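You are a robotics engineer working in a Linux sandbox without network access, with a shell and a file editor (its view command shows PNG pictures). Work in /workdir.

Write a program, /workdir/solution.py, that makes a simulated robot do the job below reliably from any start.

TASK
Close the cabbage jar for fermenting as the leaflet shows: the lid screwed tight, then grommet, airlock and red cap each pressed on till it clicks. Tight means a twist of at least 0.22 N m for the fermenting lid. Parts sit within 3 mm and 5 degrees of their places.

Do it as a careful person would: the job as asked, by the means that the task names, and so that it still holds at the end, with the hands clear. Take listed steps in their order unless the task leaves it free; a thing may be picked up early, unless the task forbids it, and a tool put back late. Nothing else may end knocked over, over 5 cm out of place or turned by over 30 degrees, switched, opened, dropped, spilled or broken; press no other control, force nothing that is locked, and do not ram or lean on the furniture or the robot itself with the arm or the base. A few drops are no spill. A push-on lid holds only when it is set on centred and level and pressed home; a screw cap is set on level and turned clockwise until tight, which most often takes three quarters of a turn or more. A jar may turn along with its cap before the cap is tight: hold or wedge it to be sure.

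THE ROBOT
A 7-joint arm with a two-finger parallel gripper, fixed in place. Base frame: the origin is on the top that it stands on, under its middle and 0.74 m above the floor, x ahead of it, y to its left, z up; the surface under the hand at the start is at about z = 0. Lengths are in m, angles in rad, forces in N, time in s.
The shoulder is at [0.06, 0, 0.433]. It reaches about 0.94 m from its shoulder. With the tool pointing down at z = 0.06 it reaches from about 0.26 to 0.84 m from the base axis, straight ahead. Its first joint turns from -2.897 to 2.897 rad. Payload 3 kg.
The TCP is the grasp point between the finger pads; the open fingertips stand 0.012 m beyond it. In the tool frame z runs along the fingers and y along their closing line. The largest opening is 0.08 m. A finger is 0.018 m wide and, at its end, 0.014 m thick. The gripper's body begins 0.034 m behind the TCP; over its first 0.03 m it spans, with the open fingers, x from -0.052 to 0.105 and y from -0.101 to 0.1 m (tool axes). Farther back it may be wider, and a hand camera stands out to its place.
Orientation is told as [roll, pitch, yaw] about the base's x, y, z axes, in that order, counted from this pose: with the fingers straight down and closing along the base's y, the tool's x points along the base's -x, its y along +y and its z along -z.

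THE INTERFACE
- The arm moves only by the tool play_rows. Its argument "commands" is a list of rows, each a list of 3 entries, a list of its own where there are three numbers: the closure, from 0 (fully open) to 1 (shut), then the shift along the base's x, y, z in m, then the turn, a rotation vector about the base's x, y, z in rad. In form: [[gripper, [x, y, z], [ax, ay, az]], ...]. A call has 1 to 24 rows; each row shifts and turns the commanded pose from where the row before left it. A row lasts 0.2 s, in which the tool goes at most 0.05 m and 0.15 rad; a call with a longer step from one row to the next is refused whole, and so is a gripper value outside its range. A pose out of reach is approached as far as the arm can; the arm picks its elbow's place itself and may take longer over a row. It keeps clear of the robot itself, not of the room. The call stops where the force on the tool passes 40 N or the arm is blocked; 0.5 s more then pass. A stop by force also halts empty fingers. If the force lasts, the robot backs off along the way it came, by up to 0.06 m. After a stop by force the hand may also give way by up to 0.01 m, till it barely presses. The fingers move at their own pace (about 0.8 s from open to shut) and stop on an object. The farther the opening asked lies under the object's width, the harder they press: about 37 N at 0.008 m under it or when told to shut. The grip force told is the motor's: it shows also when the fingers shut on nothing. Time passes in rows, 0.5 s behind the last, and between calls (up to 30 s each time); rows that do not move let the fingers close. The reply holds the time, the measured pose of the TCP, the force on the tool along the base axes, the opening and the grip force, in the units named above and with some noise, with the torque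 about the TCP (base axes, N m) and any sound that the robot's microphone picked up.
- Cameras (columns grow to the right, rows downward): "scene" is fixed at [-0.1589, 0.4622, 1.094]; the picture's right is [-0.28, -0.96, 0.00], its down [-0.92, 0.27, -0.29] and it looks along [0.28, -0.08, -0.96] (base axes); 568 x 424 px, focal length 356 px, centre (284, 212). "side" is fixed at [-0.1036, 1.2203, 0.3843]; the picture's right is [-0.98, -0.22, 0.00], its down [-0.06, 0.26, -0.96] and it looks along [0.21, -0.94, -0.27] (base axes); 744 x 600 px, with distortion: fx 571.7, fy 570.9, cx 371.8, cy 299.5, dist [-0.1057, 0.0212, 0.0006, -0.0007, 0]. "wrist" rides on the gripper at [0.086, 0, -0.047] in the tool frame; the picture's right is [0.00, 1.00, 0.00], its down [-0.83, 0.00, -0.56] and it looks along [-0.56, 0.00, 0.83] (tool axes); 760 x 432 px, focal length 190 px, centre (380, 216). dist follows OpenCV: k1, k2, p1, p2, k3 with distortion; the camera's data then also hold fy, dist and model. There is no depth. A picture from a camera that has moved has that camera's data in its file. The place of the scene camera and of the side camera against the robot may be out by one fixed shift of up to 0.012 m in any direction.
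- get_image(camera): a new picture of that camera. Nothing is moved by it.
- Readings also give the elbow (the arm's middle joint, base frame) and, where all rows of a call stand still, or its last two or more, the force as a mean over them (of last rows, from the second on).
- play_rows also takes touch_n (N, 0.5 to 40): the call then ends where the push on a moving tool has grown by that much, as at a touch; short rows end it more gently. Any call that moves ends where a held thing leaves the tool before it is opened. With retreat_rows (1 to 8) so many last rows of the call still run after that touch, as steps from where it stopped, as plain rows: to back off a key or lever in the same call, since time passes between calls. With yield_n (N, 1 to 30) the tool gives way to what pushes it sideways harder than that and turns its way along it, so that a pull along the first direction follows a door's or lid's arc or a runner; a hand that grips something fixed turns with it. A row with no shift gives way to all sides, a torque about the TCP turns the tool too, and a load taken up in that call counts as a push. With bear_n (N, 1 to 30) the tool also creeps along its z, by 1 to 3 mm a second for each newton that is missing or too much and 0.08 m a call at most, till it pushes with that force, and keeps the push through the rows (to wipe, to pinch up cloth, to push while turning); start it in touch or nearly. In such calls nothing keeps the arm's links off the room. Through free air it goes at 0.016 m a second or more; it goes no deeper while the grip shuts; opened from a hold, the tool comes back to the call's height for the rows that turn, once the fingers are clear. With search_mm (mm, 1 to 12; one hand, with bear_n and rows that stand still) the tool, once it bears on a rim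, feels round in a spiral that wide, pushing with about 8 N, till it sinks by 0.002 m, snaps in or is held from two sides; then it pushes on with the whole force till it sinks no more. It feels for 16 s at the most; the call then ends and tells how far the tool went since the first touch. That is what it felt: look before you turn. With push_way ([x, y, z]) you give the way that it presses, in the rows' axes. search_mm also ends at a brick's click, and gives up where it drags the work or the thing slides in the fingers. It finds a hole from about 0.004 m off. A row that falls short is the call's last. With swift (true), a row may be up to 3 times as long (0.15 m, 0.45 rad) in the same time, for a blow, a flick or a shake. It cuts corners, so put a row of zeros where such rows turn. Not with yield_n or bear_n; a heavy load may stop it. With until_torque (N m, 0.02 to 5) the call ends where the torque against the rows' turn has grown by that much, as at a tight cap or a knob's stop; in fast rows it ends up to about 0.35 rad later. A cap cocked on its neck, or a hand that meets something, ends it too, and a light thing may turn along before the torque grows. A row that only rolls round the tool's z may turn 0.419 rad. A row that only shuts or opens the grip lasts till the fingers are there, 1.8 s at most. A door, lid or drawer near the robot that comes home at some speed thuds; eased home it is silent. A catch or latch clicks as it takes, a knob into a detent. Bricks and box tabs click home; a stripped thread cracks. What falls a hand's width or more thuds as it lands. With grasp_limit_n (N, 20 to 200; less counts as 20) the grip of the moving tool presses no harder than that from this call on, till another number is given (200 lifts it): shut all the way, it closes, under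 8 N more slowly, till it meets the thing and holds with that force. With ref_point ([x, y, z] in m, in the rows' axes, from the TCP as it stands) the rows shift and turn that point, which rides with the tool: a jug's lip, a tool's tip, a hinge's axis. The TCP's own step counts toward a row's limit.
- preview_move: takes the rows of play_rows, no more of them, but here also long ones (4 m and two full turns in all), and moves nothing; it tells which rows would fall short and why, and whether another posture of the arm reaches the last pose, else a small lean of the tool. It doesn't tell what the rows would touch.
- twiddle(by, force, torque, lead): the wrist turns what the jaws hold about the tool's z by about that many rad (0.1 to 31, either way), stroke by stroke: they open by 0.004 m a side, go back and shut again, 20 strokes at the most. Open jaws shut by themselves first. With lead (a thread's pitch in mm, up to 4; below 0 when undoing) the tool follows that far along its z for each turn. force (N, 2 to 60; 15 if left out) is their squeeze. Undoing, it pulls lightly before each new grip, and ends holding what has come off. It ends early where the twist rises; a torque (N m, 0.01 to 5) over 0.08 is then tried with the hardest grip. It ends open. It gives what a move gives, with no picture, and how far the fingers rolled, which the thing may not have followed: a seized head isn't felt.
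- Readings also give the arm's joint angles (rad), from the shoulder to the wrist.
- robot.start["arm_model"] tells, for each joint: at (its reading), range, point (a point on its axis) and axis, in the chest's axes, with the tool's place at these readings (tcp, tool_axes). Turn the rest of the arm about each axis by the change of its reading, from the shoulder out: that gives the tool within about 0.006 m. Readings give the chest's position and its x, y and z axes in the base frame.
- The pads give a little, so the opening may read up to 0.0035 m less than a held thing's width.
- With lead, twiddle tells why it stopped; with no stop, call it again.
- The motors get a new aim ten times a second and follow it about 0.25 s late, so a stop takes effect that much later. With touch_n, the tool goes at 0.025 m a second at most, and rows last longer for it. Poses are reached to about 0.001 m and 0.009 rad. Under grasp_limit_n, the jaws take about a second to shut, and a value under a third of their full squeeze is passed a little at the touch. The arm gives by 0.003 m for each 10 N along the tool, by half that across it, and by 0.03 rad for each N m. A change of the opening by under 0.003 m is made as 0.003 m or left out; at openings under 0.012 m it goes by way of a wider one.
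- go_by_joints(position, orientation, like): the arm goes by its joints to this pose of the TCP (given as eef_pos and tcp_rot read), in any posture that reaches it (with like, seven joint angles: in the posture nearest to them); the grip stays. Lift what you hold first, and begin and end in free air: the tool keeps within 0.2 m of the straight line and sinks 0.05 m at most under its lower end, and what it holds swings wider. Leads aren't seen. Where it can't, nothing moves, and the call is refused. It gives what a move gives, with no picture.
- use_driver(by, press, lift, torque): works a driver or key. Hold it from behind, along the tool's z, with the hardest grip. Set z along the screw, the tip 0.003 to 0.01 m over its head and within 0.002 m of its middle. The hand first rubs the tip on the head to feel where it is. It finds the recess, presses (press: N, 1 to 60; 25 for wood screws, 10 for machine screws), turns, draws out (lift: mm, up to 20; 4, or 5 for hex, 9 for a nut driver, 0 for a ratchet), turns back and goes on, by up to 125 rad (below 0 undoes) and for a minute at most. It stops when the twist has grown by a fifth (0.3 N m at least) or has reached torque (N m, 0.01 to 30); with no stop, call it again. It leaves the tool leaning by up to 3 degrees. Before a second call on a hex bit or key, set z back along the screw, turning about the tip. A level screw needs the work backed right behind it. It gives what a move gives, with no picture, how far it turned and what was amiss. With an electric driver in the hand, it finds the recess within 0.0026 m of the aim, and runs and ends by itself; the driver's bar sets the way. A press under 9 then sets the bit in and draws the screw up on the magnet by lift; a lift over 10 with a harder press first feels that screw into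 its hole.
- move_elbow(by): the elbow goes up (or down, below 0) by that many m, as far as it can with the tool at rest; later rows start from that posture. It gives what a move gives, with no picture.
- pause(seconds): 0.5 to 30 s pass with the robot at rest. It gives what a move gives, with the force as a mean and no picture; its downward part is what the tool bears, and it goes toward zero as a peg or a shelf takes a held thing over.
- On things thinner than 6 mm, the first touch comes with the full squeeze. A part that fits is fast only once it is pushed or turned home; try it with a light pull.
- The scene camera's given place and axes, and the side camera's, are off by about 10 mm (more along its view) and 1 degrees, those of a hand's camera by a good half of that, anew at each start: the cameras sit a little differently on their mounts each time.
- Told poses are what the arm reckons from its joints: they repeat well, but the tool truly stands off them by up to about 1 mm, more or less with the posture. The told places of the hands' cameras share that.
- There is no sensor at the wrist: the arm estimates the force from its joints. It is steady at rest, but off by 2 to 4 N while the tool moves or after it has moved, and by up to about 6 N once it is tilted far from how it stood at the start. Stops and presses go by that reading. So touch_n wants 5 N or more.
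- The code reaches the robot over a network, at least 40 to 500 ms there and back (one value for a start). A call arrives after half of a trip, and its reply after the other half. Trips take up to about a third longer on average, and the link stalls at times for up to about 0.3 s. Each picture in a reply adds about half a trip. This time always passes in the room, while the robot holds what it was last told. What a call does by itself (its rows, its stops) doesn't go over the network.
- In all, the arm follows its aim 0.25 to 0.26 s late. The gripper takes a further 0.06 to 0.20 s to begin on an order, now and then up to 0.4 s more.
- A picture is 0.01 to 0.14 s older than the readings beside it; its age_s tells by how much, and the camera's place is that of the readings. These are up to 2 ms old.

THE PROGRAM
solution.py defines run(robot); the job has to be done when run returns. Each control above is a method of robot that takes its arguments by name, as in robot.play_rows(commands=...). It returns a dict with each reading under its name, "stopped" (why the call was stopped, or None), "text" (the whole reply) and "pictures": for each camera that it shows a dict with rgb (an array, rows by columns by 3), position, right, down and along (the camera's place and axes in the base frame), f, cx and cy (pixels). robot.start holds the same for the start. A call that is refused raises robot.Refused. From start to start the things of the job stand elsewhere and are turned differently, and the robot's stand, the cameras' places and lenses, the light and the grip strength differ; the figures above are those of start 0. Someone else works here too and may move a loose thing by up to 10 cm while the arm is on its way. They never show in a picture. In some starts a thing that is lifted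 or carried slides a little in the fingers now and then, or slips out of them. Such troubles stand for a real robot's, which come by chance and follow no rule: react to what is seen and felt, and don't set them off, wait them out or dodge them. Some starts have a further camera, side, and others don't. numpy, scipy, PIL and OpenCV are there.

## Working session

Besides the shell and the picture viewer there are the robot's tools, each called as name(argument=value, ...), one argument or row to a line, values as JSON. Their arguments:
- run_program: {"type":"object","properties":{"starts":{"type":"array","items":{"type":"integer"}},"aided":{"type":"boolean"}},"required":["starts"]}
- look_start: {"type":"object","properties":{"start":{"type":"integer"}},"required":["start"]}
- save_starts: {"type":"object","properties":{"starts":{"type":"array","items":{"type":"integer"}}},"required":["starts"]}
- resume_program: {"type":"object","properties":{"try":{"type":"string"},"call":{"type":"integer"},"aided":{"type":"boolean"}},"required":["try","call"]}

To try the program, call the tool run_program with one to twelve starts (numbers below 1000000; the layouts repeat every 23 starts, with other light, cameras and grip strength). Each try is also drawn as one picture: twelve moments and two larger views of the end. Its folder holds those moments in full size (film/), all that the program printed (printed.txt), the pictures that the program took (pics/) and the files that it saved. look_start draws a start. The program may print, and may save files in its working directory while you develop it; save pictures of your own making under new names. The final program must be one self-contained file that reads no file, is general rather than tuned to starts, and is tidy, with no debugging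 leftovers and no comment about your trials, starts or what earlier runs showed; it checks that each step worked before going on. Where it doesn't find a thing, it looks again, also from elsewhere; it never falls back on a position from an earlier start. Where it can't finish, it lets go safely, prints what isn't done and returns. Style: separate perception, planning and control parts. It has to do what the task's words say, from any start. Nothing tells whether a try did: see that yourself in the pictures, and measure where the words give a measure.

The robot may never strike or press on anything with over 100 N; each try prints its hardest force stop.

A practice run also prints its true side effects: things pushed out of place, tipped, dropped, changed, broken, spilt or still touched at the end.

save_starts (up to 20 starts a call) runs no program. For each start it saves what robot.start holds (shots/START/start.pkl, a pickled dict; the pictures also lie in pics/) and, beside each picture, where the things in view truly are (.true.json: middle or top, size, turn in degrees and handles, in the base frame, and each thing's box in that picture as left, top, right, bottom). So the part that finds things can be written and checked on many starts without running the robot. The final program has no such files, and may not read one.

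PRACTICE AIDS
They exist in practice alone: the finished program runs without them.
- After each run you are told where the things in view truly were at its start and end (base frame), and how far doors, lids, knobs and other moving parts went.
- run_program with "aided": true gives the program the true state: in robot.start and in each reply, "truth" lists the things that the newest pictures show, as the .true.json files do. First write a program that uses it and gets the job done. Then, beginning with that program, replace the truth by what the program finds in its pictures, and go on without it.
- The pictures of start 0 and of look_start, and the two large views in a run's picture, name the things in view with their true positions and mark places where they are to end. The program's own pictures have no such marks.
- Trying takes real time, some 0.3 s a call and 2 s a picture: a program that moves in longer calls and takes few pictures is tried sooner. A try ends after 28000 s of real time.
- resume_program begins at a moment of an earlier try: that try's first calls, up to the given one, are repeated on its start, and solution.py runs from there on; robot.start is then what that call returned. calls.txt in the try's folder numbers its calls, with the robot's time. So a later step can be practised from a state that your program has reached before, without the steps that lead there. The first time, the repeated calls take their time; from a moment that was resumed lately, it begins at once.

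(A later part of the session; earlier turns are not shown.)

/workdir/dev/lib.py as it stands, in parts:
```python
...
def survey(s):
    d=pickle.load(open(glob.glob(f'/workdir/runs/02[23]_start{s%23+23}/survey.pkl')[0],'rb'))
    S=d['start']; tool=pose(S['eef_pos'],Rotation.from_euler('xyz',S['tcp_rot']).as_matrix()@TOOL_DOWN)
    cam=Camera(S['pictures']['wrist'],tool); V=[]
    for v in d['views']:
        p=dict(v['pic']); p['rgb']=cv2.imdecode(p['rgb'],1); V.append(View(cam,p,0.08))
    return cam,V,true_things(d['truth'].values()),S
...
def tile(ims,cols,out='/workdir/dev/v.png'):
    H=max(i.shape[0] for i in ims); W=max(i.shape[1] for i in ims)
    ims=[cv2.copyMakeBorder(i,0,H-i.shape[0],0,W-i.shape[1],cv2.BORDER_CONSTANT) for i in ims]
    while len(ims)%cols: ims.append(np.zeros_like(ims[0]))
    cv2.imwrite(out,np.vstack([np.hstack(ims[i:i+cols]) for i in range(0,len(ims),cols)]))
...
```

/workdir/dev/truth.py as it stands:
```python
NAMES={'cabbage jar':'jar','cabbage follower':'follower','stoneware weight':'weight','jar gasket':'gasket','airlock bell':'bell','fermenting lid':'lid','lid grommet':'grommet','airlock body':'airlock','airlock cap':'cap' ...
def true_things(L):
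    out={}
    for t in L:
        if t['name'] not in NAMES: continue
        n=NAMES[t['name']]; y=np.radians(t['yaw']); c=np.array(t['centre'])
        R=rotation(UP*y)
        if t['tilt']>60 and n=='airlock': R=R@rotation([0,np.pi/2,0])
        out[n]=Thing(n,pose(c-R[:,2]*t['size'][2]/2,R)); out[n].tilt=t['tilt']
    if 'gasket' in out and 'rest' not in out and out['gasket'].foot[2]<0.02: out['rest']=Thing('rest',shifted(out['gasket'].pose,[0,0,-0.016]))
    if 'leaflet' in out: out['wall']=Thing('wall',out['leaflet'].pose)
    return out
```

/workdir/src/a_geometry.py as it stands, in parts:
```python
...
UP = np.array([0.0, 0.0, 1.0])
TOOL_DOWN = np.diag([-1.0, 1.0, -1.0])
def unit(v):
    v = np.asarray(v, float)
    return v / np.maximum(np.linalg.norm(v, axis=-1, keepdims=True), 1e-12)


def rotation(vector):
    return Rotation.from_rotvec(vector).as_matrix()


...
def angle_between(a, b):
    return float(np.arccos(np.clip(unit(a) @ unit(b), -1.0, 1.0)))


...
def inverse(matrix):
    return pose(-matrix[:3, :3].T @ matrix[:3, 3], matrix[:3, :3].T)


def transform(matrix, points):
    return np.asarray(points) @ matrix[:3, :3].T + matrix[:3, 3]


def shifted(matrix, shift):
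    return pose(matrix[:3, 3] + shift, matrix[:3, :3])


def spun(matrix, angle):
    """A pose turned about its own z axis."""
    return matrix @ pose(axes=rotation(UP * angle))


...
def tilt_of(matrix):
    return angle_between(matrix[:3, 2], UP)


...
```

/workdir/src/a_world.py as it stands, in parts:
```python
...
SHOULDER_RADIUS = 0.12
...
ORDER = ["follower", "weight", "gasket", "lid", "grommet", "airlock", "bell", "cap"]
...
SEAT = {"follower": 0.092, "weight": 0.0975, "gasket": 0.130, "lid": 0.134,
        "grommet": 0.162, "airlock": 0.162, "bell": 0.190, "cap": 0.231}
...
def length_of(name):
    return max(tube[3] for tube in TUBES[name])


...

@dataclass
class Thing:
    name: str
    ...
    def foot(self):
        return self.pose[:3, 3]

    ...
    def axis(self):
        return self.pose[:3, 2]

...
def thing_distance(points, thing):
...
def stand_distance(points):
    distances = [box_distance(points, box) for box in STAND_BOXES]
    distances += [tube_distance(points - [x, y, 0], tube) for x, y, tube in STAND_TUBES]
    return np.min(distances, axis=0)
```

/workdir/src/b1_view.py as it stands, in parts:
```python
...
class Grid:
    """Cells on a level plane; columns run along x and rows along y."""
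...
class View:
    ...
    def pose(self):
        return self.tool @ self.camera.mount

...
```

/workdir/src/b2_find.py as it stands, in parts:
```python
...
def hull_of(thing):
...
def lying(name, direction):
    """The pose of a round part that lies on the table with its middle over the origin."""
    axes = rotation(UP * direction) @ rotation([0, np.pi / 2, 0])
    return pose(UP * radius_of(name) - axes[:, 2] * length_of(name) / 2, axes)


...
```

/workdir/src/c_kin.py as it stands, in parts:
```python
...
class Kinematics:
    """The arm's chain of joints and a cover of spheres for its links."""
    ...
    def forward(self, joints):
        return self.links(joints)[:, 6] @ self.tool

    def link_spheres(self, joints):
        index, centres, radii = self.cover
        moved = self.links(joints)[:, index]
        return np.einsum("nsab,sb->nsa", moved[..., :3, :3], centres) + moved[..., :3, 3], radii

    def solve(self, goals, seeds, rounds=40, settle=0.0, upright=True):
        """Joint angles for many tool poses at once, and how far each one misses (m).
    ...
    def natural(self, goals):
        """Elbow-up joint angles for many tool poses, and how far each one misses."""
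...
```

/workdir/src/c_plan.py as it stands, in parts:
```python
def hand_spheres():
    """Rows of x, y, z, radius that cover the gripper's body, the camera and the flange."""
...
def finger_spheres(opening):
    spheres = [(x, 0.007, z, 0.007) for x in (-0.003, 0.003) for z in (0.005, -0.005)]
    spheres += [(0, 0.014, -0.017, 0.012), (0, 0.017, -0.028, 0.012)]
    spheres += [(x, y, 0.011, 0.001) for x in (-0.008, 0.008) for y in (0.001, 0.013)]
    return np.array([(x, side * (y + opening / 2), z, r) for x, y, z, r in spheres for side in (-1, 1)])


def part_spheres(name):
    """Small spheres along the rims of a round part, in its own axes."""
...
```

```bash
cd /workdir && for r in 013 015 016 019 020 021; do echo "== $r"; sed -n '/^def run/,$p' runs/${r}_start13/solution.py; done; echo; sed -n '/^def run/,$p' runs/023_start35/solution.py; cut -c1-200 runs/013_start13/printed.txt | head -60
```

```text
== 013
def run(robot):
    j=J(robot); a=j.a
    for n,dz in [('follower',0),('weight',0),('gasket',0.022),('lid',0.006)]:
        j.take(n); m=j.hover(n,SEAT[n]+dz,('jar','follower','weight','gasket'),0.07 if dz==0 else 0.03)
        a.line(shifted(m.tool,UP*0.008),step=0.005,touch_n=8); j.st('in'); a.line(shifted(m.tool,-UP*0.003),step=0.001,touch_n=6); j.st('touch'); j.see(name=n+'_set'); j.tr(n)
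        if n!='lid': j.release(n)
    for k in range(5):
        a.open_to(0.05); turn=min(4,int((a.joints[6]+3.3)/(np.pi/6)/2))*2*np.pi/6
        a.line(shifted(a.tool,UP*0.003)); a.line(spun(a.tool,-turn/2),step=1); a.line(spun(a.tool,-turn/2)); a.line(shifted(a.tool,-UP*0.012),step=0.001,touch_n=6); a.shut(); j.st('regrip')
        r=a.play([([0,0,0],[0,0,-0.08])]*int(turn/0.08),bear_n=25,until_torque=0.6); j.st('turn'); j.see(); j.tr('lid','jar')
        if r: break
    j.release('lid')
    j.take('grommet')
    m=j.hover('grommet',0.172,('lid',),0.01)
== 015
def run(robot):
    j=J(robot); a=j.a; j.see()
    for k in range(7):
        a.line(shifted(a.tool,UP*0.0)) ; a.open_to(0.05); a.line(shifted(a.tool,UP*(0.013 if k else 0.002))); a.hold(2); j.st('up')
        turn=min(7,int((a.joints[6]+3.4)/(np.pi/6)))*np.pi/6
        a.play([([0,0,0],[0,0,turn/10])]*10); a.line(shifted(a.tool,-UP*0.016),step=0.001,touch_n=6); a.shut(); j.st('regrip')
        turn=min(4,2.0-a.joints[6]); turn=int(turn/(np.pi/6))*np.pi/6; nn=int(turn/0.1)
        r=a.play([([0,0,0],[0,0,-turn/nn])]*nn,bear_n=25,until_torque=0.6); j.st('turn'); j.see(); j.tr('lid','jar')
        if r: break
    a.open_to(0.05); a.line(shifted(a.tool,UP*0.05)); j.see('scene')
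    j.take('grommet',width=0.022)
    m=j.hover('grommet',0.172,('lid',),0.01)
== 016
def run(robot):
    j=J(robot); a=j.a; a.closure=1-0.022/0.08; j.see(); j.st('start'); j.tr('grommet','lid')
    for k in range(8):
        r=a.line(shifted(a.tool,-UP*0.004),step=0.001,touch_n=7); j.st('down'); j.see(name=f'g{k}'); j.tr('grommet')
        if r: break
    print(a.reply['text'])
    a.open_to(0.04); a.line(shifted(a.tool,UP*0.02)); j.see(name='grel'); j.tr('grommet')
    a.open_to(0.012); j.st('closed')
    r=a.line(shifted(a.tool,-UP*0.03),step=0.001,touch_n=6); j.st('touch'); j.see(name='gtouch'); j.tr('grommet')
    for f in (10,15,20,25,30):
        a.hold(8,bear_n=f); j.st(f'bear{f}'); j.see(name=f'gb{f}'); j.tr('grommet')
        if a.clicks: print(a.reply['text']); break
    a.line(shifted(a.tool,UP*0.04)); j.see(name='gdone'); j.tr('grommet','lid','jar')
== 019
def run(robot):
    j=J(robot); a=j.a; j.see(); j.see('scene'); t=j.W['airlock']; n='airlock'
    best=None
    for lean in (45,40,35,30,25,20,15,0):
      for along in (0.05,0.058,0.066):
        r=j.P.rank(grips_across(t,along,[np.radians(lean)],np.radians([-20,-10,0,10,20])),Hand(0.056),(n,))
        if r:
            held=Thing(n,inverse(r[0].tool)@t.pose); del j.W[n]
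            p=j.P.rank(settings(held,pose(j.W['jar'].foot+UP*SEAT[n]),UP*0.035),Hand(0.036,held),('grommet','lid','jar')); j.W[n]=t
            print(lean,along,r[0].cost,p and p[0].cost)
            if p and (best is None or r[0].cost+p[0].cost<best[0]): best=(r[0].cost+p[0].cost,lean,along)
    print(best)
    j.take('airlock',moves=lambda t: grips_across(t,best[2],[np.radians(best[1])],np.radians([-20,-10,0,10,20])),width=0.033)
    m=j.hover('airlock',0.18,('lid','grommet','jar'),0.012)
    j.see('scene',name='sc')
== 020
def run(robot):
    j=J(robot); a=j.a; a.closure=1-0.033/0.08; j.see(); j.see('scene'); j.st('start'); j.tr('airlock'); c=j.W['jar'].foot
    for k in range(10):
        r=a.line(shifted(a.tool,-UP*0.005),step=0.001,touch_n=7); j.st('down'); j.see(name=f'a{k}'); j.tr('airlock')
        if r: break
    a.open_to(0.056); a.line(shifted(a.tool,-a.tool[:3,2]*0.04)); j.see(name='arel'); j.tr('airlock')
    a.open_to(0.022)
    top=j.raw['airlock']['foot_top_z'][1]
    ms=[Move(leaning_tool([c[0],c[1],top+0.012],az),UP*0.02) for az in np.radians(np.arange(-90,91,10))]
    m=j.P.rank(ms,Hand(0.022),('airlock',))[0]; j.travel(m); j.see(name='aabove')
    r=a.line(shifted(a.tool,-UP*0.03),step=0.001,touch_n=6); j.st('touch'); j.see(name='atouch'); j.tr('airlock')
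    for f in (10,15,20,25,30):
        a.hold(8,bear_n=f); j.st(f'bear{f}'); j.see(name=f'ab{f}'); j.tr('airlock')
        if a.clicks: break
    a.line(shifted(a.tool,UP*0.04)); j.see(name='adone'); j.tr('airlock','grommet','lid','jar'); j.see('scene')
    j.take('bell',width=0.019)
    m=j.hover('bell',0.242,('airlock',),0.012)
== 021
def run(robot):
    j=J(robot); a=j.a; a.closure=1-0.019/0.08; j.see(); j.see('scene'); j.st('start'); j.tr('bell'); c=j.W['jar'].foot
    for k in range(10):
        r=a.line(shifted(a.tool,-UP*0.007),step=0.001,touch_n=6); j.st('down'); j.see(name=f'b{k}'); j.tr('bell')
        if r: break
    a.line(shifted(a.tool,UP*0.001)); a.open_to(0.03); j.st('open'); a.line(shifted(a.tool,UP*0.02)); j.see(name='brel'); j.tr('bell','airlock')
    j.see('scene')
    j.take('cap',width=0.039)
    m=j.hover('cap',0.242,('airlock',),0.012)
    for k in range(10):
        r=a.line(shifted(a.tool,-UP*0.005),step=0.001,touch_n=6); j.st('down'); j.see(name=f'c{k}'); j.tr('cap')
        if r: break
    a.open_to(0.056); a.line(shifted(a.tool,UP*0.025)); j.see(name='crel'); j.tr('cap'); a.open_to(0.014)
    r=a.line(shifted(a.tool,-UP*0.03),step=0.001,touch_n=6); j.st('touch'); j.see(name='ctouch'); j.tr('cap')
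    for f in (10,15,20,25,30):
        a.hold(8,bear_n=f); j.st(f'bear{f}'); j.see(name=f'cb{f}'); j.tr('cap')
        if a.clicks: break
    a.line(shifted(a.tool,UP*0.04)); j.see(name='cdone'); j.tr('cap','bell','airlock','grommet','lid','jar')

def run(robot):
    j=J(robot); a=j.a; views=[]
    def go(tool):
        q,miss=j.K.natural(tool)
        try: a.swing(q[0],tool)
        except Setback as e: print('fail',e,np.round(q[0],2),miss); return
        a.hold(2); o=robot.get_image(camera='wrist')
        for t in o['truth']: j.raw[NAMES.get(t['name'],t['name'])]=t
        p=dict(o['pictures']['wrist']); ok,png=cv2.imencode('.png',p['rgb']); p['rgb']=png
        views.append(dict(pic=p,tool=a.tool,joints=a.joints,truth=o['truth']))
    b0=np.arctan2(a.tool[1,3],a.tool[0,3])
    bs=np.radians([-80,-40,0,40,80])
    for b in (bs if b0<0 else bs[::-1]):
        go(leaning_tool(heading(b)*0.42+UP*0.42,b,np.radians(-22)))
    c=np.mean([t['centre'] for n,t in j.raw.items() if n in TUBES],axis=0); b=np.arctan2(c[1],c[0])
    for yaw,lean,r in [(-100,-20,.5),(-50,0,.5),(0,-30,.55),(50,0,.5),(100,-20,.5),(0,10,.42)]:
        go(leaning_tool(heading(b)*r+UP*0.34,b+np.radians(yaw),np.radians(lean)))
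    j.see('scene')
    pickle.dump(dict(views=views,truth=j.raw,start={k:(v if k!='pictures' else {c:{x:y for x,y in p.items() if x!='rgb'} for c,p in v.items()}) for k,v in robot.start.items()}),open('survey.pkl','wb'))
    print(len(views),[n for n in ('block','rest','leaflet') if n not in j.raw])
  travel 1 [-0.   -0.   -0.    0.   -0.03 -0.    0.02] cost 0.0 room 0.025
follower down t 6.6 [0.3687, 0.2392, 0.0364] F [0.2, 1.6, -0.1] w 0.0376  {}
shut t 11.2 [0.3686, 0.2387, 0.0372] F [-0.1, 2.1, 1.9] w 0.0152  {'mean force': [0.11, 2.15, 1.62]}
   truth follower [0.369, 0.239, 0.048] -166.0 0 [0.025, 0.071]
   expect [0.3688 0.2384 0.0472]
  travel 2 [ 0.01  0.   -0.01 -0.    0.    0.   -0.  ] cost 0.2 room 0.013
   truth follower [0.509, -0.013, 0.184] 147.0 0 [0.161, 0.207]
in t 20.6 [0.5079, -0.0129, 0.1364] F [1.2, 0.5, 0.2] w 0.015  {}
touch t 23.5 [0.5097, -0.0128, 0.1301] F [0.3, 1.9, 1.1] w 0.015 row 11: the force on the tool changed b {}
   truth follower [0.511, -0.013, 0.115] 147.0 0 [0.092, 0.138]
   truth follower [0.511, -0.013, 0.115] 147.0 0 [0.092, 0.138]
  travel 3 [-0.01  0.    0.01 -0.   -0.02  0.    0.02] cost 0.0 room 0.035
weight down t 35.7 [0.5849, 0.3085, 0.0285] F [-0.1, 2.0, 0.1] w 0.06  {}
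shut t 41.5 [0.5858, 0.3094, 0.0293] F [0.2, 3.8, 0.4] w 0.0393  {'mean force': [0.7, 2.05, 0.45]}
   truth weight [0.584, 0.308, 0.039] -52.0 0 [0.025, 0.053]
   expect [0.5843 0.3087 0.0392]
  travel 2 [ 0.01  0.   -0.01 -0.01  0.01  0.01 -0.01] cost 0.5 room 0.011
   truth weight [0.508, -0.013, 0.182] -100.0 0 [0.167, 0.196]
in t 53.7 [0.5099, -0.0131, 0.1339] F [-1.0, 0.9, -1.5] w 0.0393  {}
touch t 56.6 [0.5099, -0.0133, 0.1262] F [1.1, 0.3, 2.6] w 0.0393  {}
   truth weight [0.508, -0.013, 0.111] -100.0 0 [0.097, 0.125]
   truth weight [0.508, -0.013, 0.111] -100.0 0 [0.097, 0.125]
  travel 3 [-0.01  0.    0.02 -0.01 -0.02  0.01  0.02] cost 0.2 room 0.014
gasket down t 72.3 [0.7938, 0.0368, 0.0231] F [-0.5, 1.7, -0.3] w 0.0243  {}
shut t 74.9 [0.7928, 0.0369, 0.0231] F [-0.5, 1.4, 0.3] w 0.0065  {'mean force': [-0.37, 1.65, 0.48]}
   truth gasket [0.737, 0.075, 0.043] -111.0 0 [0.041, 0.045]
   expect [0.7358 0.0748 0.0422]
  travel 2 [-0.04  0.    0.04 -0.01 -0.02  0.01  0.01] cost 0.0 room 0.043
   truth gasket [0.508, -0.013, 0.185] -20.0 0 [0.182, 0.187]
in t 84.1 [0.5458, 0.0447, 0.1667] F [0.2, 1.5, 1.3] w 0.0065  {}
touch t 86.4 [0.5458, 0.0448, 0.1625] F [1.0, 0.7, 2.2] w 0.0065 row 8: the force on the tool changed by {}
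   truth gasket [0.508, -0.012, 0.158] -20.0 0 [0.155, 0.16]
   truth gasket [0.51, -0.013, 0.132] -21.0 0 [0.13, 0.134]
  travel 2 [ 0.01 -0.   -0.01 -0.    0.02  0.   -0.01] cost 0.0 room 0.033
lid down t 101.8 [0.3748, -0.2187, 0.0372] F [1.5, 3.3, 0.6] w 0.0595  {}
shut t 104.4 [0.3748, -0.2187, 0.037] F [0.3, 2.6, 0.1] w 0.0  {'mean force': [0.42, 2.58, 0.12]}
   truth lid [0.445, -0.149, 0.019] -133.0 0 [0.0, 0.038]
   expect [ 0.3756 -0.2197  0.0433]
  travel 2 [-0.    0.    0.   -0.   -0.01  0.01  0.  ] cost 0.0 room 0.030
   truth lid [0.445, -0.149, 0.019] -133.0 0 [0.0, 0.038]
in t 114.0 [0.5094, -0.0126, 0.1847] F [-0.8, 1.0, 2.2] w 0.0  {}
touch t 116.9 [0.5093, -0.0132, 0.174] F [-0.3, 1.1, 0.0] w 0.0  {}
   truth lid [0.445, -0.149, 0.019] -133.0 0 [0.0, 0.038]
regrip t 138.2 [0.5094, -0.0129, 0.1655] F [-1.4, 1.6, 1.1] w 0.0  {'mean force': [-1.35, 1.61, 1.09]}
turn t 150.8 [0.5097, -0.0153, 0.1504] F [-8.5, -3.4, 24.2] w 0.0  {}
   truth lid [0.445, -0.149, 0.019] -133.0 0 [0.0, 0.038]
   truth jar [0.51, -0.013, 0.075] 128.0 0 [0.0, 0.15]
regrip t 173.1 [0.5094, -0.0127, 0.1332] F [-1.5, 1.4, -0.2] w 0.0388  {'mean force': [-1.63, 1.32, -0.32]}
turn t 175.6 [0.5112, -0.0133, 0.1313] F [-1.8, 2.1, 3.0] w 0.0386 row 6: the torque grew by the amount as {}
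   truth lid [0.445, -0.149, 0.019] -133.0 0 [0.0, 0.038]
   truth jar [0.51, -0.013, 0.075] 128.0 0 [0.0, 0.15]
   truth lid [0.445, -0.149, 0.019] -133.0 0 [0.0, 0.038]
  travel 3 [ 0.    0.   -0.    0.   -0.   -0.    0.01] cost 0.0 room 0.037
grommet down t 191.4 [0.2171, -0.312, 0.0212] F [0.5, 1.5, 1.8] w 0.0426  {}
shut t 193.1 [0.2171, -0.312, 0.0213] F [0.7, 1.7, 1.9] w 0.0125  {'mean force': [0.59, 1.63, 1.75]}
   truth grommet [0.217, -0.312, 0.033] -16.0 0 [0.024, 0.042]
   expect [ 0.217  -0.3122  0.0335]
  travel 2 [-0.03  0.    0.03  0.   -0.01 -0.    0.01] cost 0.0 room 0.054
   truth grommet [0.51, -0.013, 0.191] -130.0 0 [0.182, 0.2]
```

```bash
cd /workdir && python3 - <<'E'
s=open('src/c_plan.py').read()
i=s.index('@dataclass\nclass Hand')
s=s[:i]+'''@dataclass(eq=False)
class Move:
    """A tool pose to work at, entered straight down from `rise` above it."""
    tool: np.ndarray
    rise: float = 0.0
    cost: float = 0.0
    hold: Thing = None
    entry_joints: np.ndarray = None

    @property
    def entry(self):
        return shifted(self.tool, UP * self.rise)


class Planner:
    """Finds postures and paths that keep clear of the things on the table and of the stand."""

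    LEAST_ROOM = 0.003
    TRANSIT_ROOM = 0.025

    def __init__(self, kinematics, things):
        self.arm = kinematics
        self.things = things
        self.body = hand_spheres()

    def supposing(self, thing):
        """A planner for the same table with one thing placed anew."""
        return Planner(self.arm, {**self.things, thing.name: thing})

    def distance(self, points, skip=()):
        things = [thing for name, thing in self.things.items() if name not in skip]
        return np.min([stand_distance(points)] + [thing_distance(points, thing) for thing in things], axis=0)

    def _sweep(self, tools, spheres, skip=(), table_weight=1.0):
        centres = np.einsum("nab,sb->nsa", tools[:, :3, :3], spheres[:, :3]) + tools[:, None, :3, 3]
        shoulder = np.linalg.norm(centres - self.arm.shoulder, axis=-1) - SHOULDER_RADIUS
        around = np.minimum(self.distance(centres, skip), shoulder) - spheres[:, 3]
        return np.minimum(around, table_weight * (centres[..., 2] - spheres[:, 3])).min(1)

    def _tool_room(self, tools, opening, touching=()):
        """Free room around the hand. At work, the fingers may come near the table and what they touch."""
        fingers = self._sweep(tools, finger_spheres(opening), touching, 4.0 if touching else 1.0)
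        return np.minimum(self._sweep(tools, self.body, table_weight=1.5), fingers * (2 if touching else 1))

    def _link_room(self, joints):
        centres, radii = self.arm.link_spheres(joints)
        return (np.minimum(self.distance(centres), centres[..., 2]) - radii).min(1)

    def _transit_room(self, joints, opening, held):
        tools = self.arm.forward(joints)
        room = np.minimum(self._tool_room(tools, opening), self._link_room(joints))
        if held is None:
            return room
        load = part_spheres(held.name)
        load[:, :3] = transform(held.pose, load[:, :3])
        return np.minimum(room, self._sweep(tools, load))

    def rank(self, moves, opening, touching=()):
        """The moves that the arm can make, the cheapest first, each with its posture."""
        tools = np.array([move.tool for move in moves]).reshape(-1, 4, 4)
        entries = np.array([move.entry for move in moves]).reshape(-1, 4, 4)
        room, index = np.full(len(moves), np.inf), np.arange(len(moves))
        for share in (0, 0.25, 0.5, 1):
            stations = tools[index] + share * (entries - tools)[index]
            room[index] = np.minimum(room[index], self._tool_room(stations, opening, touching))
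            index = index[room[index] >= self.LEAST_ROOM]
        if not len(index):
            return []
        joints, miss = self.arm.natural(tools[index])
        raised, raised_miss = self.arm.solve(entries[index], joints, rounds=15)
        room = np.minimum(room[index], np.minimum(self._link_room(joints), self._link_room(raised)) - 0.005)
        slack = np.minimum(self.arm.slack(joints), self.arm.slack(raised))
        stretch = np.maximum(1.0 - np.minimum(joints[:, 3], raised[:, 3]), 0)
        costs = (3 * np.maximum(1 - room / 0.018, 0) ** 2 + 2 * np.maximum(1 - slack / 0.25, 0) ** 2 + 3 * stretch
                 + 0.3 * np.abs(joints[:, 2]) + 0.15 * np.abs(joints[:, 4]))
        good = ((np.maximum(miss, raised_miss) < 3e-4) & (room >= self.LEAST_ROOM) & (slack > 0.045)
                & (np.abs(raised - joints).max(1) < 0.7))
        ranked = [replace(moves[i], cost=moves[i].cost + cost, entry_joints=posture)
                  for i, cost, posture in zip(index[good], costs[good], raised[good])]
        return sorted(ranked, key=lambda move: move.cost)

    def route(self, start, goal, opening, held=None):
        """Postures that lead up, across and down from one posture to another, or None."""
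        ends = np.array([start, goal])
        end_room = self._transit_room(ends, opening, held)
        end_room = np.minimum(0.7 * end_room, end_room - 0.001)

        def clear(a, b):
            steps = np.linspace(a, b, 2 + int(np.abs(b - a).max() / 0.025))
            away = np.linalg.norm(steps[:, None] - ends, axis=2)
            wanted = np.minimum(self.TRANSIT_ROOM, (end_room + 0.04 * away).min(1))
            return (self._transit_room(steps, opening, held) >= wanted).all()

        tools = self.arm.forward(ends)
        for inward in (0, 0.06, 0.12):
            for height in np.arange(0.08, 0.5, 0.04):
                steps = [UP * max(height - z, 0) - inward * unit([x, y, 0]) * (np.hypot(x, y) > 0.5)
                         for x, y, z in tools[:, :3, 3]]
                raised = self.arm.solve([shifted(tool, step) for tool, step in zip(tools, steps)], ends)[0]
                path = [start, *(posture for posture, step in zip(raised, steps) if np.linalg.norm(step) > 0.002), goal]
                if all(clear(a, b) for a, b in zip(path, path[1:])):
                    return path[1:]
        return None


'''
open('src/c_plan.py','w').write(s)
E
cat > src/c_tasks.py <<'E'
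@dataclass(frozen=True)
class Handling:
    """How a part is handled: openings of the jaws, and heights."""
    wide: float          # opening around the part
    firm: float          # opening asked for to hold it; soft and thin parts are held gently
    width: float         # opening that is read then
    grip_height: float   # TCP over the part's lower end
    let_go: float        # the part's lower end over the table when it is let go on the jar
    pressing: float = 0  # opening with which the fingertips press it home


HANDLING = {
    "follower": Handling(0.038, 0.0, 0.015, 0.037, 0.092),
    "weight": Handling(0.060, 0.0, 0.039, 0.029, 0.0975),
    "gasket": Handling(0.024, 0.0, 0.0065, 0.007, 0.156),
    "lid": Handling(0.060, 0.0, 0.0375, 0.037, 0.140),
    "grommet": Handling(0.043, 0.021, 0.021, 0.021, 0.163, pressing=0.012),
    "airlock": Handling(0.056, 0.033, 0.034, 0.068, 0.163, pressing=0.022),
    "bell": Handling(0.039, 0.018, 0.019, 0.038, 0.215),
    "cap": Handling(0.060, 0.039, 0.040, 0.015, 0.233, pressing=0.014),
}
GASKET_MIDLINE = 0.0685
FINGERTIP = 0.012
PICK_RISE = 0.07
EASY_COST = 3.5


def leaning_tool(position, azimuth, lean=0.0):
    """The tool pointing down, its camera behind it when facing the azimuth; lean swings the fingers forward."""
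    return pose(position, rotation(UP * azimuth) @ rotation([0, -lean, 0]) @ TOOL_DOWN)


def holds_on(thing):
    """Poses that a part may be given in the hand, each with a cost."""
    tools = []
    if tilt_of(thing.pose) < 0.6:
        for lean in np.radians([0, -8, 8, -15, 15, -25, 25, -35, 35, -45, 45]):
            height = HANDLING[thing.name].grip_height + FINGERTIP * (np.cos(lean) - 1) + 0.009 * abs(np.sin(lean))
            for side in (-GASKET_MIDLINE, GASKET_MIDLINE) if thing.name == "gasket" else (0,):
                tools.append((leaning_tool([0, side, height], 0, lean), 2 * abs(lean)))
    else:
        for lean in np.radians([40, 50, 60, 70, 80, 90, 105, 120, 135]):
            for along in length_of(thing.name) * np.array([0.64, 0.74, 0.84]):
                tools += [(leaning_tool(UP * along, 0, side * lean), 0.0) for side in (-1, 1)]
    return {Thing(thing.name, inverse(tool)): cost for tool, cost in tools}


def moves_with(holds, place, rise):
    """Tool poses at which a held part has a given place, turned any way about its axis."""
    moves = []
    for hold, cost in holds.items():
        for angle in np.radians(np.arange(0, 360, 10)):
            tool = spun(place, angle) @ inverse(hold.pose)
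            if tool[2, 2] < 0.2 and abs(tool[2, 1]) < 0.4:
                moves.append(Move(tool, rise, cost + 3 * abs(tool[2, 1]), hold))
    return moves


def cheapest(moves):
    """The least cost of each hold among ranked moves."""
    return {move.hold: move.cost for move in reversed(moves)}


def table_moves(planner, thing, holds):
    """Ranked moves that take a part from where it rests, or set it down there."""
    moves = moves_with(holds, thing.pose, PICK_RISE)
    return planner.supposing(thing).rank(moves, HANDLING[thing.name].wide, (thing.name,))


def place_on_jar(things, name, height):
    """A part upright at a height over the jar; the weight goes by the follower's post."""
    x, y, _ = things["follower" if name == "weight" else "jar"].foot
    return Thing(name, pose([x, y, height]))


def stacked_before(name):
    return ["jar"] + ORDER[:ORDER.index(name)]


def jar_moves(planner, name, holds):
    """Ranked moves that bring a held part to its place on the jar."""
    stack = stacked_before(name)
    placed = place_on_jar(planner.things, name, HANDLING[name].let_go)
    top = max(SEAT.get(below, 0) + length_of(below) for below in stack)
    moves = moves_with(holds, placed.pose, max(top + 0.022 - placed.foot[2], 0.025))
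    return planner.supposing(placed).rank(moves, HANDLING[name].wide, stack + [name])


def free_spots(planner, thing, known_table):
    """Places for a part, roomy and in easy reach, between points that are known to be on the table."""
    outline = cv2.convexHull(np.array(known_table, np.float32)[:, :2])
    points = Grid((0.3, 0), 0.6, 0.02).points(0.01).reshape(-1, 3)
    points = points[[cv2.pointPolygonTest(outline, (float(x), float(y)), False) > 0 for x, y, _ in points]]
    low = planner.distance(points, (thing.name,)) - np.hypot(*(hull_of(thing) - thing.middle)[:, :2].T).max()
    high = planner.distance(points + UP * 0.09, (thing.name,))
    reach = np.linalg.norm((points - planner.arm.shoulder)[:, :2], axis=1)
    worth = np.minimum(low, 0.04) + np.minimum(high, 0.14) - 0.25 * np.abs(reach - 0.48)
    spots = []
    for point in points[np.argsort(-worth)][low[np.argsort(-worth)] > 0.012] * (1, 1, 0):
        if len(spots) < 8 and all(np.linalg.norm(point - spot) > 0.06 for spot in spots):
            spots.append(point)
    upright = tilt_of(thing.pose) < 0.6
    stances = [pose()] if upright else [lying(thing.name, angle) for angle in np.radians(np.arange(0, 360, 45))]
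    return [Thing(thing.name, shifted(stance, spot)) for spot in spots for stance in stances]


def plan_transfer(planner, thing, known_table):
    """Ranked grips on a part, and the spot at which it must be taken anew if none of them suits the jar."""
    holds = holds_on(thing)
    onward = cheapest(jar_moves(planner, thing.name, holds))
    plans = [(table_moves(planner, thing, onward), None, 0.0)]

    def cost(plan):
        grips, _, rest = plan
        return grips[0].cost + rest if grips else np.inf

    possible = {hold: holds[hold] for hold in cheapest(table_moves(planner, thing, holds))}
    for spot in free_spots(planner, thing, known_table) if possible else ():
        if min(map(cost, plans)) < EASY_COST + (len(plans) > 1) * 0.5:
            break
        regrips = table_moves(planner, spot, onward)
        if regrips:
            there = cheapest(table_moves(planner, spot, possible))
            plans.append((table_moves(planner, thing, there), spot, regrips[0].cost + 1.0))
    return min(plans, key=cost)[:2]


E
sed -i 's/^@dataclass\nclass Thing/X/' src/a_world.py; python3 - <<'E'
s=open('/workdir/src/a_world.py').read()
s=s.replace('@dataclass\nclass Thing','@dataclass(eq=False)\nclass Thing')
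open('/workdir/src/a_world.py','w').write(s)
E
cat > dev/feas.py <<'E'
from lib import *
for s in map(int,sys.argv[1:]):
    K=Kinematics(survey(s)[3]); W={n:Thing(n,p) for n,p in pickle.load(open(f'cal/W{s}.pkl','rb')).items()}; P=Planner(K,W); out=[]; t0=time.time()
    table=[t.foot for n,t in W.items() if n!='wall']; q=K.natural(leaning_tool([.45,0,.35],0))[0][0]
    def go(ms,op,held=None):
        global q
        for k,m in enumerate(ms[:8]):
            p=P.route(q,m.entry_joints,op,held)
            if p: q=m.entry_joints; return m,('' if k==0 else f'(route{k})')
        return ms[0],'(NOROUTE)'
    for n in ORDER:
        o=''
        for _ in range(3):
            g,spot=plan_transfer(P,W[n],table)
            if not g: o+='NONE'; break
            m,r=go(g,HANDLING[n].wide); lean=np.degrees(angle_between(m.tool[:3,2],-UP)); del W[n]
            o+='%.1f'%m.cost+(' L%d'%round(lean) if lean>1 else '')+r
            if spot: m2,r=go(table_moves(P,spot,{m.hold:0}),HANDLING[n].width,m.hold); W[n]=spot; o+=r+' > '
            else: m2,r=go(jar_moves(P,n,{m.hold:0}),HANDLING[n].width,m.hold); o+=r; break
        if 'N' in o or '(' in o or '>' in o or m.cost>1.5: out.append(n[:3]+' '+o)
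        W[n]=place_on_jar(W,n,SEAT[n])
    print(s,' | '.join(out),f'{time.time()-t0:.0f}s',flush=True)
E
cd dev; export OMP_NUM_THREADS=1; (python3 feas.py 0 1 2 3 4 5 6 7 8 9 10 11 > o1.txt 2>&1 &) ; timeout 560 python3 feas.py 12 13 14 15 16 17 18 19 20 21 22 > o2.txt 2>&1; while pgrep -f feas.py >/dev/null; do sleep 3; done; cat o1.txt o2.txt
```

```text
Traceback (most recent call last):
  File "/workdir/dev/feas.py", line 14, in <module>
    g,spot=plan_transfer(P,W[n],table)
           ~~~~~~~~~~~~~^^^^^^^^^^^^^^
  File "/workdir/src/c_tasks.py", line 118, in plan_transfer
    for spot in free_spots(planner, thing, known_table) if possible else ():
                ~~~~~~~~~~^^^^^^^^^^^^^^^^^^^^^^^^^^^^^
  File "/workdir/src/c_tasks.py", line 91, in free_spots
    outline = cv2.convexHull(np.array(known_table, np.float32)[:, :2])
cv2.error: OpenCV(4.12.0) /io/opencv/modules/imgproc/src/convhull.cpp:143: error: (-215:Assertion failed) total >= 0 && (depth == CV_32F || depth == CV_32S) in function 'convexHull'

Traceback (most recent call last):
  File "/workdir/dev/feas.py", line 14, in <module>
    g,spot=plan_transfer(P,W[n],table)
           ~~~~~~~~~~~~~^^^^^^^^^^^^^^
  File "/workdir/src/c_tasks.py", line 118, in plan_transfer
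    for spot in free_spots(planner, thing, known_table) if possible else ():
                ~~~~~~~~~~^^^^^^^^^^^^^^^^^^^^^^^^^^^^^
  File "/workdir/src/c_tasks.py", line 91, in free_spots
    outline = cv2.convexHull(np.array(known_table, np.float32)[:, :2])
cv2.error: OpenCV(4.12.0) /io/opencv/modules/imgproc/src/convhull.cpp:143: error: (-215:Assertion failed) total >= 0 && (depth == CV_32F || depth == CV_32S) in function 'convexHull'
```

```bash
cd /workdir && sed -i 's/cv2.convexHull(np.array(known_table, np.float32)\[:, :2\])/cv2.convexHull(np.array(known_table)[:, :2].astype(np.float32))/' src/c_tasks.py
cat > dev/par.sh <<'E'
#!/bin/bash
# run a dev script over all layouts in two processes
cd /workdir/dev; export OMP_NUM_THREADS=1
python3 $1 0 2 4 6 8 10 12 14 16 18 20 22 > o1.txt 2>&1 &
python3 $1 1 3 5 7 9 11 13 15 17 19 21 > o2.txt 2>&1
wait; sort -n -s -k1,1 o1.txt o2.txt
E
chmod +x dev/par.sh; dev/par.sh feas.py
```

```text
0 air NONE | bel 1.2 L25(NOROUTE) 8s
1 wei 3.2 L25 8s
2 wei 1.8 L45 > 0.6 | air NONE | bel 0.5 L15(NOROUTE)(NOROUTE) | cap 0.1(NOROUTE)(NOROUTE) 17s
3 wei 2.0 L35 > 0.5 | air NONE | bel 0.0(NOROUTE)(NOROUTE) 12s
4 fol 2.5 L25 | air NONE | bel 0.0(NOROUTE)(NOROUTE) | cap 0.0(NOROUTE)(NOROUTE) 19s
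5 air NONE | bel 0.1(NOROUTE)(NOROUTE) 11s
6 wei 2.2 L15 8s
7 fol 2.0 L45 > 0.2 9s
8 air NONE | bel 0.9 L15(NOROUTE)(NOROUTE) 11s
9 gro NONE | bel 1.7 L25 8s
10 wei 2.5 L15 | gro 1.6 L25 | air NONE | bel 0.5 L15(NOROUTE)(NOROUTE) 12s
11 wei 2.9 L25 8s
12 wei 2.5 L35 > 0.5 | air 2.4 12s
13 air 2.1 L40 8s
14 air 3.9 L30 > 0.1 | bel 1.1 L25(route1) 15s
15 wei 3.3 L25 | air 0.7 > 0.1 9s
16 fol 2.9 L25 | wei 2.3 L15 7s
17 fol 2.5 L25 | wei 2.7 L25 | air NONE | bel 0.9 L25(NOROUTE) 10s
18 wei 1.5 L15 8s
19 air 0.3 > 0.1 9s
20 air NONE | bel 0.4 L8(NOROUTE)(NOROUTE) 11s
21  9s
22  8s
```

```bash
cd /workdir/dev && cat > f2.py <<'E'
from lib import *
ims=[]
for s,n in [(0,'airlock'),(2,'airlock'),(3,'airlock'),(4,'airlock'),(5,'airlock'),(8,'airlock'),(10,'airlock'),(17,'airlock'),(20,'airlock'),(9,'grommet')]:
    K=Kinematics(survey(s)[3]); W={k:Thing(k,p) for k,p in pickle.load(open(f'cal/W{s}.pkl','rb')).items()}; P=Planner(K,W)
    table=[t.foot for k,t in W.items() if k!='wall']
    for k in ORDER[:ORDER.index(n)]: W[k]=place_on_jar(W,k,SEAT[k])
    t=W[n]; H=holds_on(t); on=cheapest(jar_moves(P,n,H)); pos=cheapest(table_moves(P,t,H))
    lean=lambda h:int(round(np.degrees(np.arctan2(h.axis[0],-h.axis[2]))))
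    ms=moves_with(H,t.pose,PICK_RISE); rm=P._tool_room(np.array([m.tool for m in ms]),HANDLING[n].wide,(n,))
    print(s,np.round(t.middle,2),'onward',sorted({lean(h) for h in on}),'possible',sorted({lean(h) for h in pos}),'roomy',sorted({lean(m.hold) for m,r in zip(ms,rm) if r>.003}),len(free_spots(P,t,table)))
    g=Grid(t.middle,0.25,0.00135); im=np.full(g.x.shape+(3,),255,np.uint8)
    for h,c in ((0.01,200),(0.05,150),(0.10,100),(0.2,40)): im[P.distance(g.points(h))<0]=c
    im[thing_distance(g.points(0.016),t)<0]=(0,0,255); im[np.abs(np.hypot(g.x-.06,g.y)-.25)<.001]=(255,0,0); im[np.abs(np.hypot(g.x-.06,g.y)-.76)<.001]=(0,180,0)
    im=im[::-1].copy(); cv2.putText(im,str(s),(5,25),0,.8,(0,120,255),2); ims.append(cv2.copyMakeBorder(im,1,1,1,1,0))
tile(ims,5)
E
python3 f2.py
```

```text
0 [ 0.19 -0.03  0.02] onward [-60, -50, -40, 40, 50, 60, 70, 80, 90] possible [] roomy [80, 90] 64
2 [ 0.83 -0.31  0.02] onward [-60, -50, -40, 40, 50, 60, 70, 80, 90] possible [] roomy [-105, -90, -80, -70, -60, -50, -40, 70, 80, 90, 105, 120] 64
3 [0.19 0.12 0.02] onward [-60, -50, -40, 40, 50, 60, 70, 80, 90] possible [] roomy [] 64
4 [0.21 0.04 0.02] onward [-60, -50, -40, 40, 50, 60, 70, 80, 90] possible [] roomy [] 64
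5 [0.22 0.05 0.02] onward [-60, -50, -40, 40, 50, 60, 70, 80, 90] possible [] roomy [] 64
8 [0.45 0.2  0.02] onward [-60, -50, -40, 40, 50, 60, 70, 80, 90] possible [] roomy [] 64
10 [ 0.59 -0.15  0.02] onward [-60, -50, -40, 40, 50, 60, 70, 80, 90] possible [] roomy [] 64
17 [ 0.18 -0.44  0.02] onward [-60, -50, -40, 40, 50, 60, 70, 80, 90] possible [] roomy [] 64
20 [0.24 0.1  0.02] onward [-60, -50, -40, 40, 50, 60, 70, 80, 90] possible [] roomy [-90, -80] 64
9 [ 0.34 -0.13  0.01] onward [-45, -35, -25, -15, -8, 0, 8, 15, 25, 35, 45] possible [] roomy [-25, -15] 8
```

View /workdir/dev/v.png

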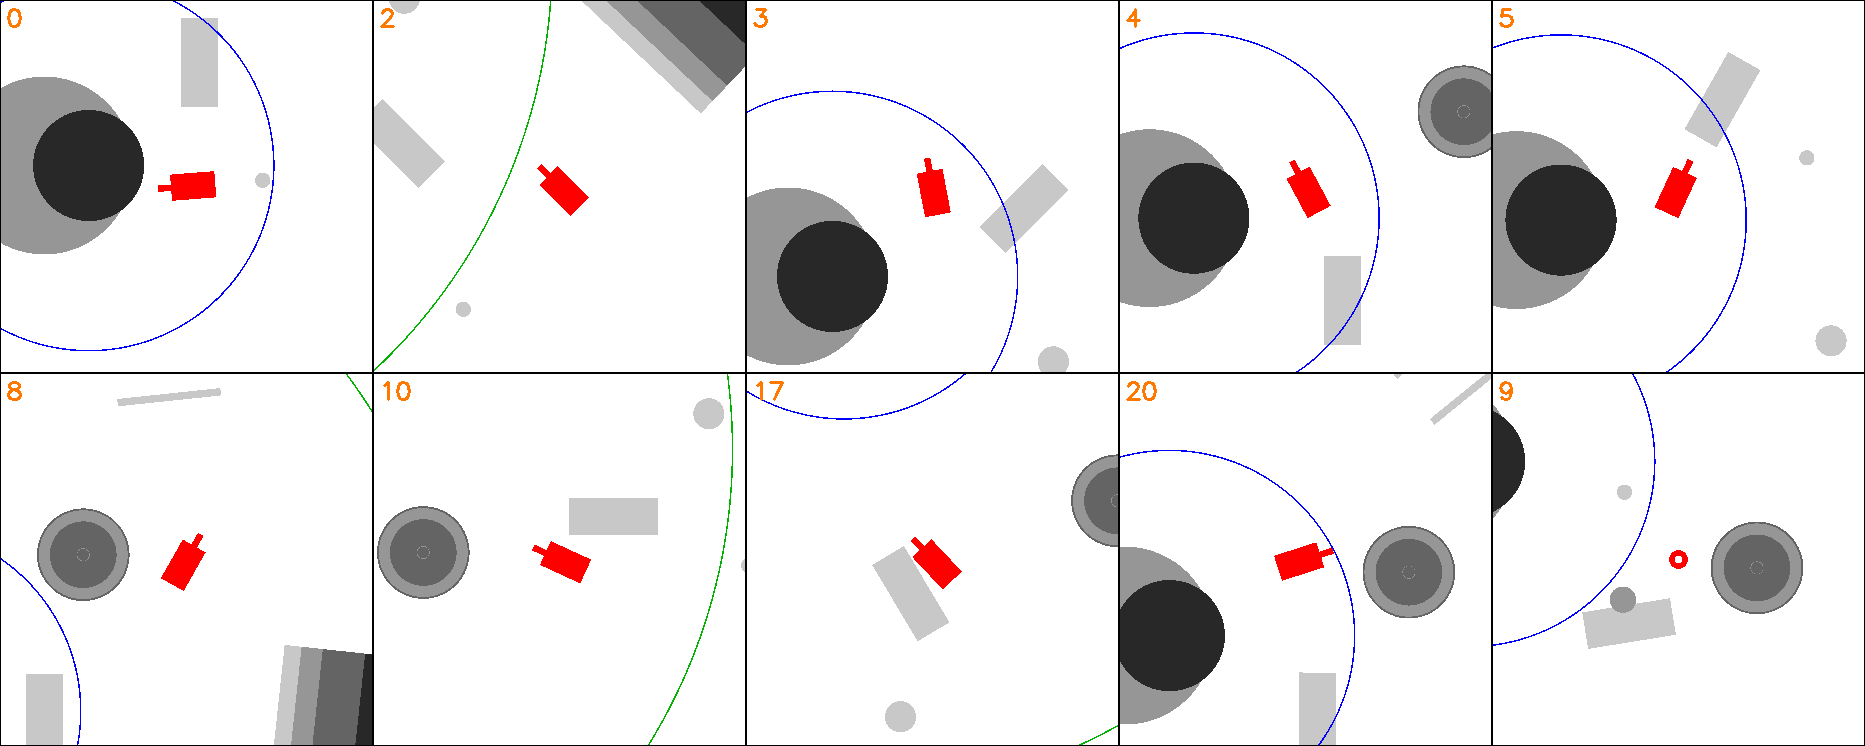

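```bash
cd /workdir/dev && cat > f3.py <<'E'
from lib import *
C={0:'airlock',2:'airlock',3:'airlock',4:'airlock',5:'airlock',8:'airlock',10:'airlock',17:'airlock',20:'airlock',9:'grommet',14:'airlock'}
for s in map(int,sys.argv[1:]):
    if s not in C: continue
    n=C[s]
    K=Kinematics(survey(s)[3]); W={k:Thing(k,p) for k,p in pickle.load(open(f'cal/W{s}.pkl','rb')).items()}; P=Planner(K,W)
    for k in ORDER[:ORDER.index(n)]: W[k]=place_on_jar(W,k,SEAT[k])
    t=W[n]; R=np.radians
    def test(tag,items,op):
        ms=[]
        for d,tool,angles in items:
            for a in angles:
                T=spun(t.pose,R(a))@tool
                if T[2,2]<-0.3: ms.append(Move(T,PICK_RISE,0,d+(a,)))
        r=P.rank(ms,op,(n,)); print(s,tag,len(r),[(round(float(m.cost),1),)+m.hold for m in r[:3]],flush=True)
    if n=='airlock':
        for skew,op in ((0,0.048),(15,0.058),(30,0.066),(45,0.078)):
            test(f'skew{skew}',[((l,al,b,sk),pose(UP*al,rotation([R(sk),0,0]))@leaning_tool([0,0,0],0,R(l))@pose(-UP*b),[-20,-10,0,10,20,160,170,180,190,200]) for l in (-135,-120,-105,-90,-75,-60,-45,45,60,75,90,105,120,135) for al in (.035,.05,.064) for b in (0,.007) for sk in {skew,-skew}],op)
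        test('length',[((f,sk),pose(UP*.048,rotation([R(sk),0,0]))@pose([0,0,0],np.array([[0,0,1],[f,0,0],[0,f,0]]))@pose(-UP*.018),range(-50,51,10)) for f in (1,-1) for sk in (0,)],0.076)
    else:
        for skew,op in ((0,0.038),(10,0.04),(20,0.044)):
            test(f'skew{skew}',[((l,sk),pose(UP*.021,rotation([R(sk),0,0]))@leaning_tool([0,0,0],0,R(l)),range(0,360,5)) for l in range(-45,46,5) for sk in {skew,-skew}],op)
E
./par.sh f3.py
```

```text
0 skew0 1 [(3.4, -60, 0.064, 0.007, 0, 190)]
0 skew15 1 [(3.1, -60, 0.064, 0.007, -15, 190)]
0 skew30 14 [(0.6, 45, 0.05, 0.007, 30, 10), (0.8, 45, 0.05, 0.007, 30, 0), (1.1, 45, 0.064, 0.007, 30, 10)]
0 skew45 5 [(1.2, 60, 0.064, 0.007, 45, 10), (1.5, 45, 0.05, 0.007, 45, 10), (1.8, 45, 0.05, 0.007, 45, 0)]
0 length 0 []
2 skew0 20 [(0.1, -120, 0.035, 0.007, 0, 10), (0.4, -135, 0.035, 0.007, 0, 10), (0.4, -120, 0.035, 0.007, 0, 0)]
2 skew15 36 [(0.1, -120, 0.035, 0.007, 15, 10), (0.2, -135, 0.035, 0.007, 15, 0), (0.2, -120, 0.035, 0.007, 15, 0)]
2 skew30 24 [(0.1, -135, 0.035, 0.007, 30, 0), (0.2, -135, 0.035, 0.007, 30, -10), (0.2, -120, 0.035, 0.007, 30, 0)]
2 skew45 11 [(0.4, 120, 0.035, 0.007, -45, 170), (0.5, -135, 0.035, 0.007, 45, -10), (0.8, -120, 0.035, 0.007, 45, -10)]
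2 length 0 []
3 skew0 0 []
3 skew15 0 []
3 skew30 0 []
3 skew45 2 [(2.0, 60, 0.035, 0.007, -45, -10), (2.9, 60, 0.05, 0.007, -45, -10)]
3 length 3 [(0.2, -1, 0, -40), (0.8, -1, 0, -50), (1.8, -1, 0, -30)]
4 skew0 0 []
4 skew15 4 [(1.0, 45, 0.05, 0.007, -15, -10), (1.4, 45, 0.05, 0.007, -15, 0), (1.4, 60, 0.064, 0.007, -15, -10)]
4 skew30 11 [(0.6, 45, 0.064, 0.007, -30, 0), (0.6, 45, 0.064, 0.007, -30, -10), (0.6, 45, 0.05, 0.007, -30, -10)]
4 skew45 14 [(0.4, 45, 0.064, 0.007, -45, 0), (0.5, 60, 0.064, 0.007, -45, -10), (0.5, 45, 0.05, 0.007, -45, 0)]
4 length 0 []
5 skew0 0 []
5 skew15 2 [(1.6, -120, 0.035, 0.007, -15, 170), (2.6, -120, 0.05, 0.007, -15, 170)]
5 skew30 6 [(1.1, -120, 0.05, 0.007, -30, 170), (1.4, -120, 0.035, 0.007, -30, 170), (1.5, -120, 0.064, 0.007, -30, 170)]
5 skew45 16 [(0.4, -120, 0.035, 0.007, -45, 170), (0.7, -135, 0.05, 0.007, -45, 170), (0.7, -135, 0.05, 0.007, -45, 180)]
5 length 2 [(0.1, -1, 0, -50), (0.7, -1, 0, -40)]
8 skew0 14 [(0.1, -135, 0.035, 0.007, 0, 170), (0.1, -135, 0.035, 0.007, 0, 180), (0.2, -135, 0.035, 0.007, 0, 190)]
8 skew15 37 [(0.0, -120, 0.035, 0.007, -15, 170), (0.0, -105, 0.035, 0.007, -15, 170), (0.0, 105, 0.035, 0.007, 15, 0)]
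8 skew30 39 [(0.0, 105, 0.035, 0.007, 30, 0), (0.0, 105, 0.05, 0.007, 30, 0), (0.0, -135, 0.035, 0.007, -30, 180)]
8 skew45 43 [(0.0, 120, 0.035, 0.007, 45, 10), (0.0, 105, 0.064, 0.007, 45, 0), (0.0, 105, 0.05, 0.007, 45, 0)]
8 length 6 [(0.1, 1, 0, -10), (0.1, 1, 0, -20), (0.1, -1, 0, -40)]
9 skew0 0 []
9 skew10 0 []
9 skew20 0 []
10 skew0 28 [(0.2, 45, 0.064, 0.007, 0, 10), (0.4, 60, 0.064, 0.007, 0, 10), (0.4, 90, 0.064, 0.007, 0, 0)]
10 skew15 25 [(0.5, 60, 0.064, 0.007, 15, 10), (0.5, 90, 0.064, 0.007, 15, 0), (0.5, -90, 0.064, 0.007, -15, 180)]
10 skew30 64 [(0.0, 90, 0.064, 0.007, 30, 0), (0.0, -90, 0.064, 0.007, -30, 180), (0.0, 75, 0.064, 0.007, 30, -10)]
10 skew45 124 [(0.0, 90, 0.05, 0.007, 45, 0), (0.0, -90, 0.05, 0.007, -45, 180), (0.0, 90, 0.064, 0.007, 45, 0)]
10 length 17 [(0.0, -1, 0, 0), (0.0, 1, 0, 0), (0.1, -1, 0, -10)]
14 skew0 30 [(0.1, -120, 0.035, 0.007, 0, 190), (0.4, -120, 0.035, 0.007, 0, 180), (0.6, 120, 0.035, 0.007, 0, 10)]
14 skew15 51 [(0.1, -120, 0.035, 0.007, 15, 190), (0.4, -120, 0.05, 0.007, 15, 190), (0.4, -120, 0.035, 0.007, -15, 190)]
14 skew30 39 [(0.0, -120, 0.035, 0.007, 30, 190), (0.4, -120, 0.05, 0.007, 30, 190), (0.4, -120, 0.035, 0.007, 30, 180)]
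14 skew45 53 [(0.0, -135, 0.035, 0.007, 45, 180), (0.0, -120, 0.035, 0.007, 45, 190), (0.0, -120, 0.035, 0.007, 45, 180)]
14 length 5 [(0.1, 1, 0, 50), (0.1, 1, 0, 40), (0.4, -1, 0, 30)]
17 skew0 0 []
17 skew15 0 []
17 skew30 0 []
17 skew45 0 []
17 length 13 [(0.1, 1, 0, -10), (0.1, -1, 0, -10), (0.1, 1, 0, 0)]
20 skew0 0 []
20 skew15 0 []
20 skew30 0 []
20 skew45 0 []
20 length 0 []
```

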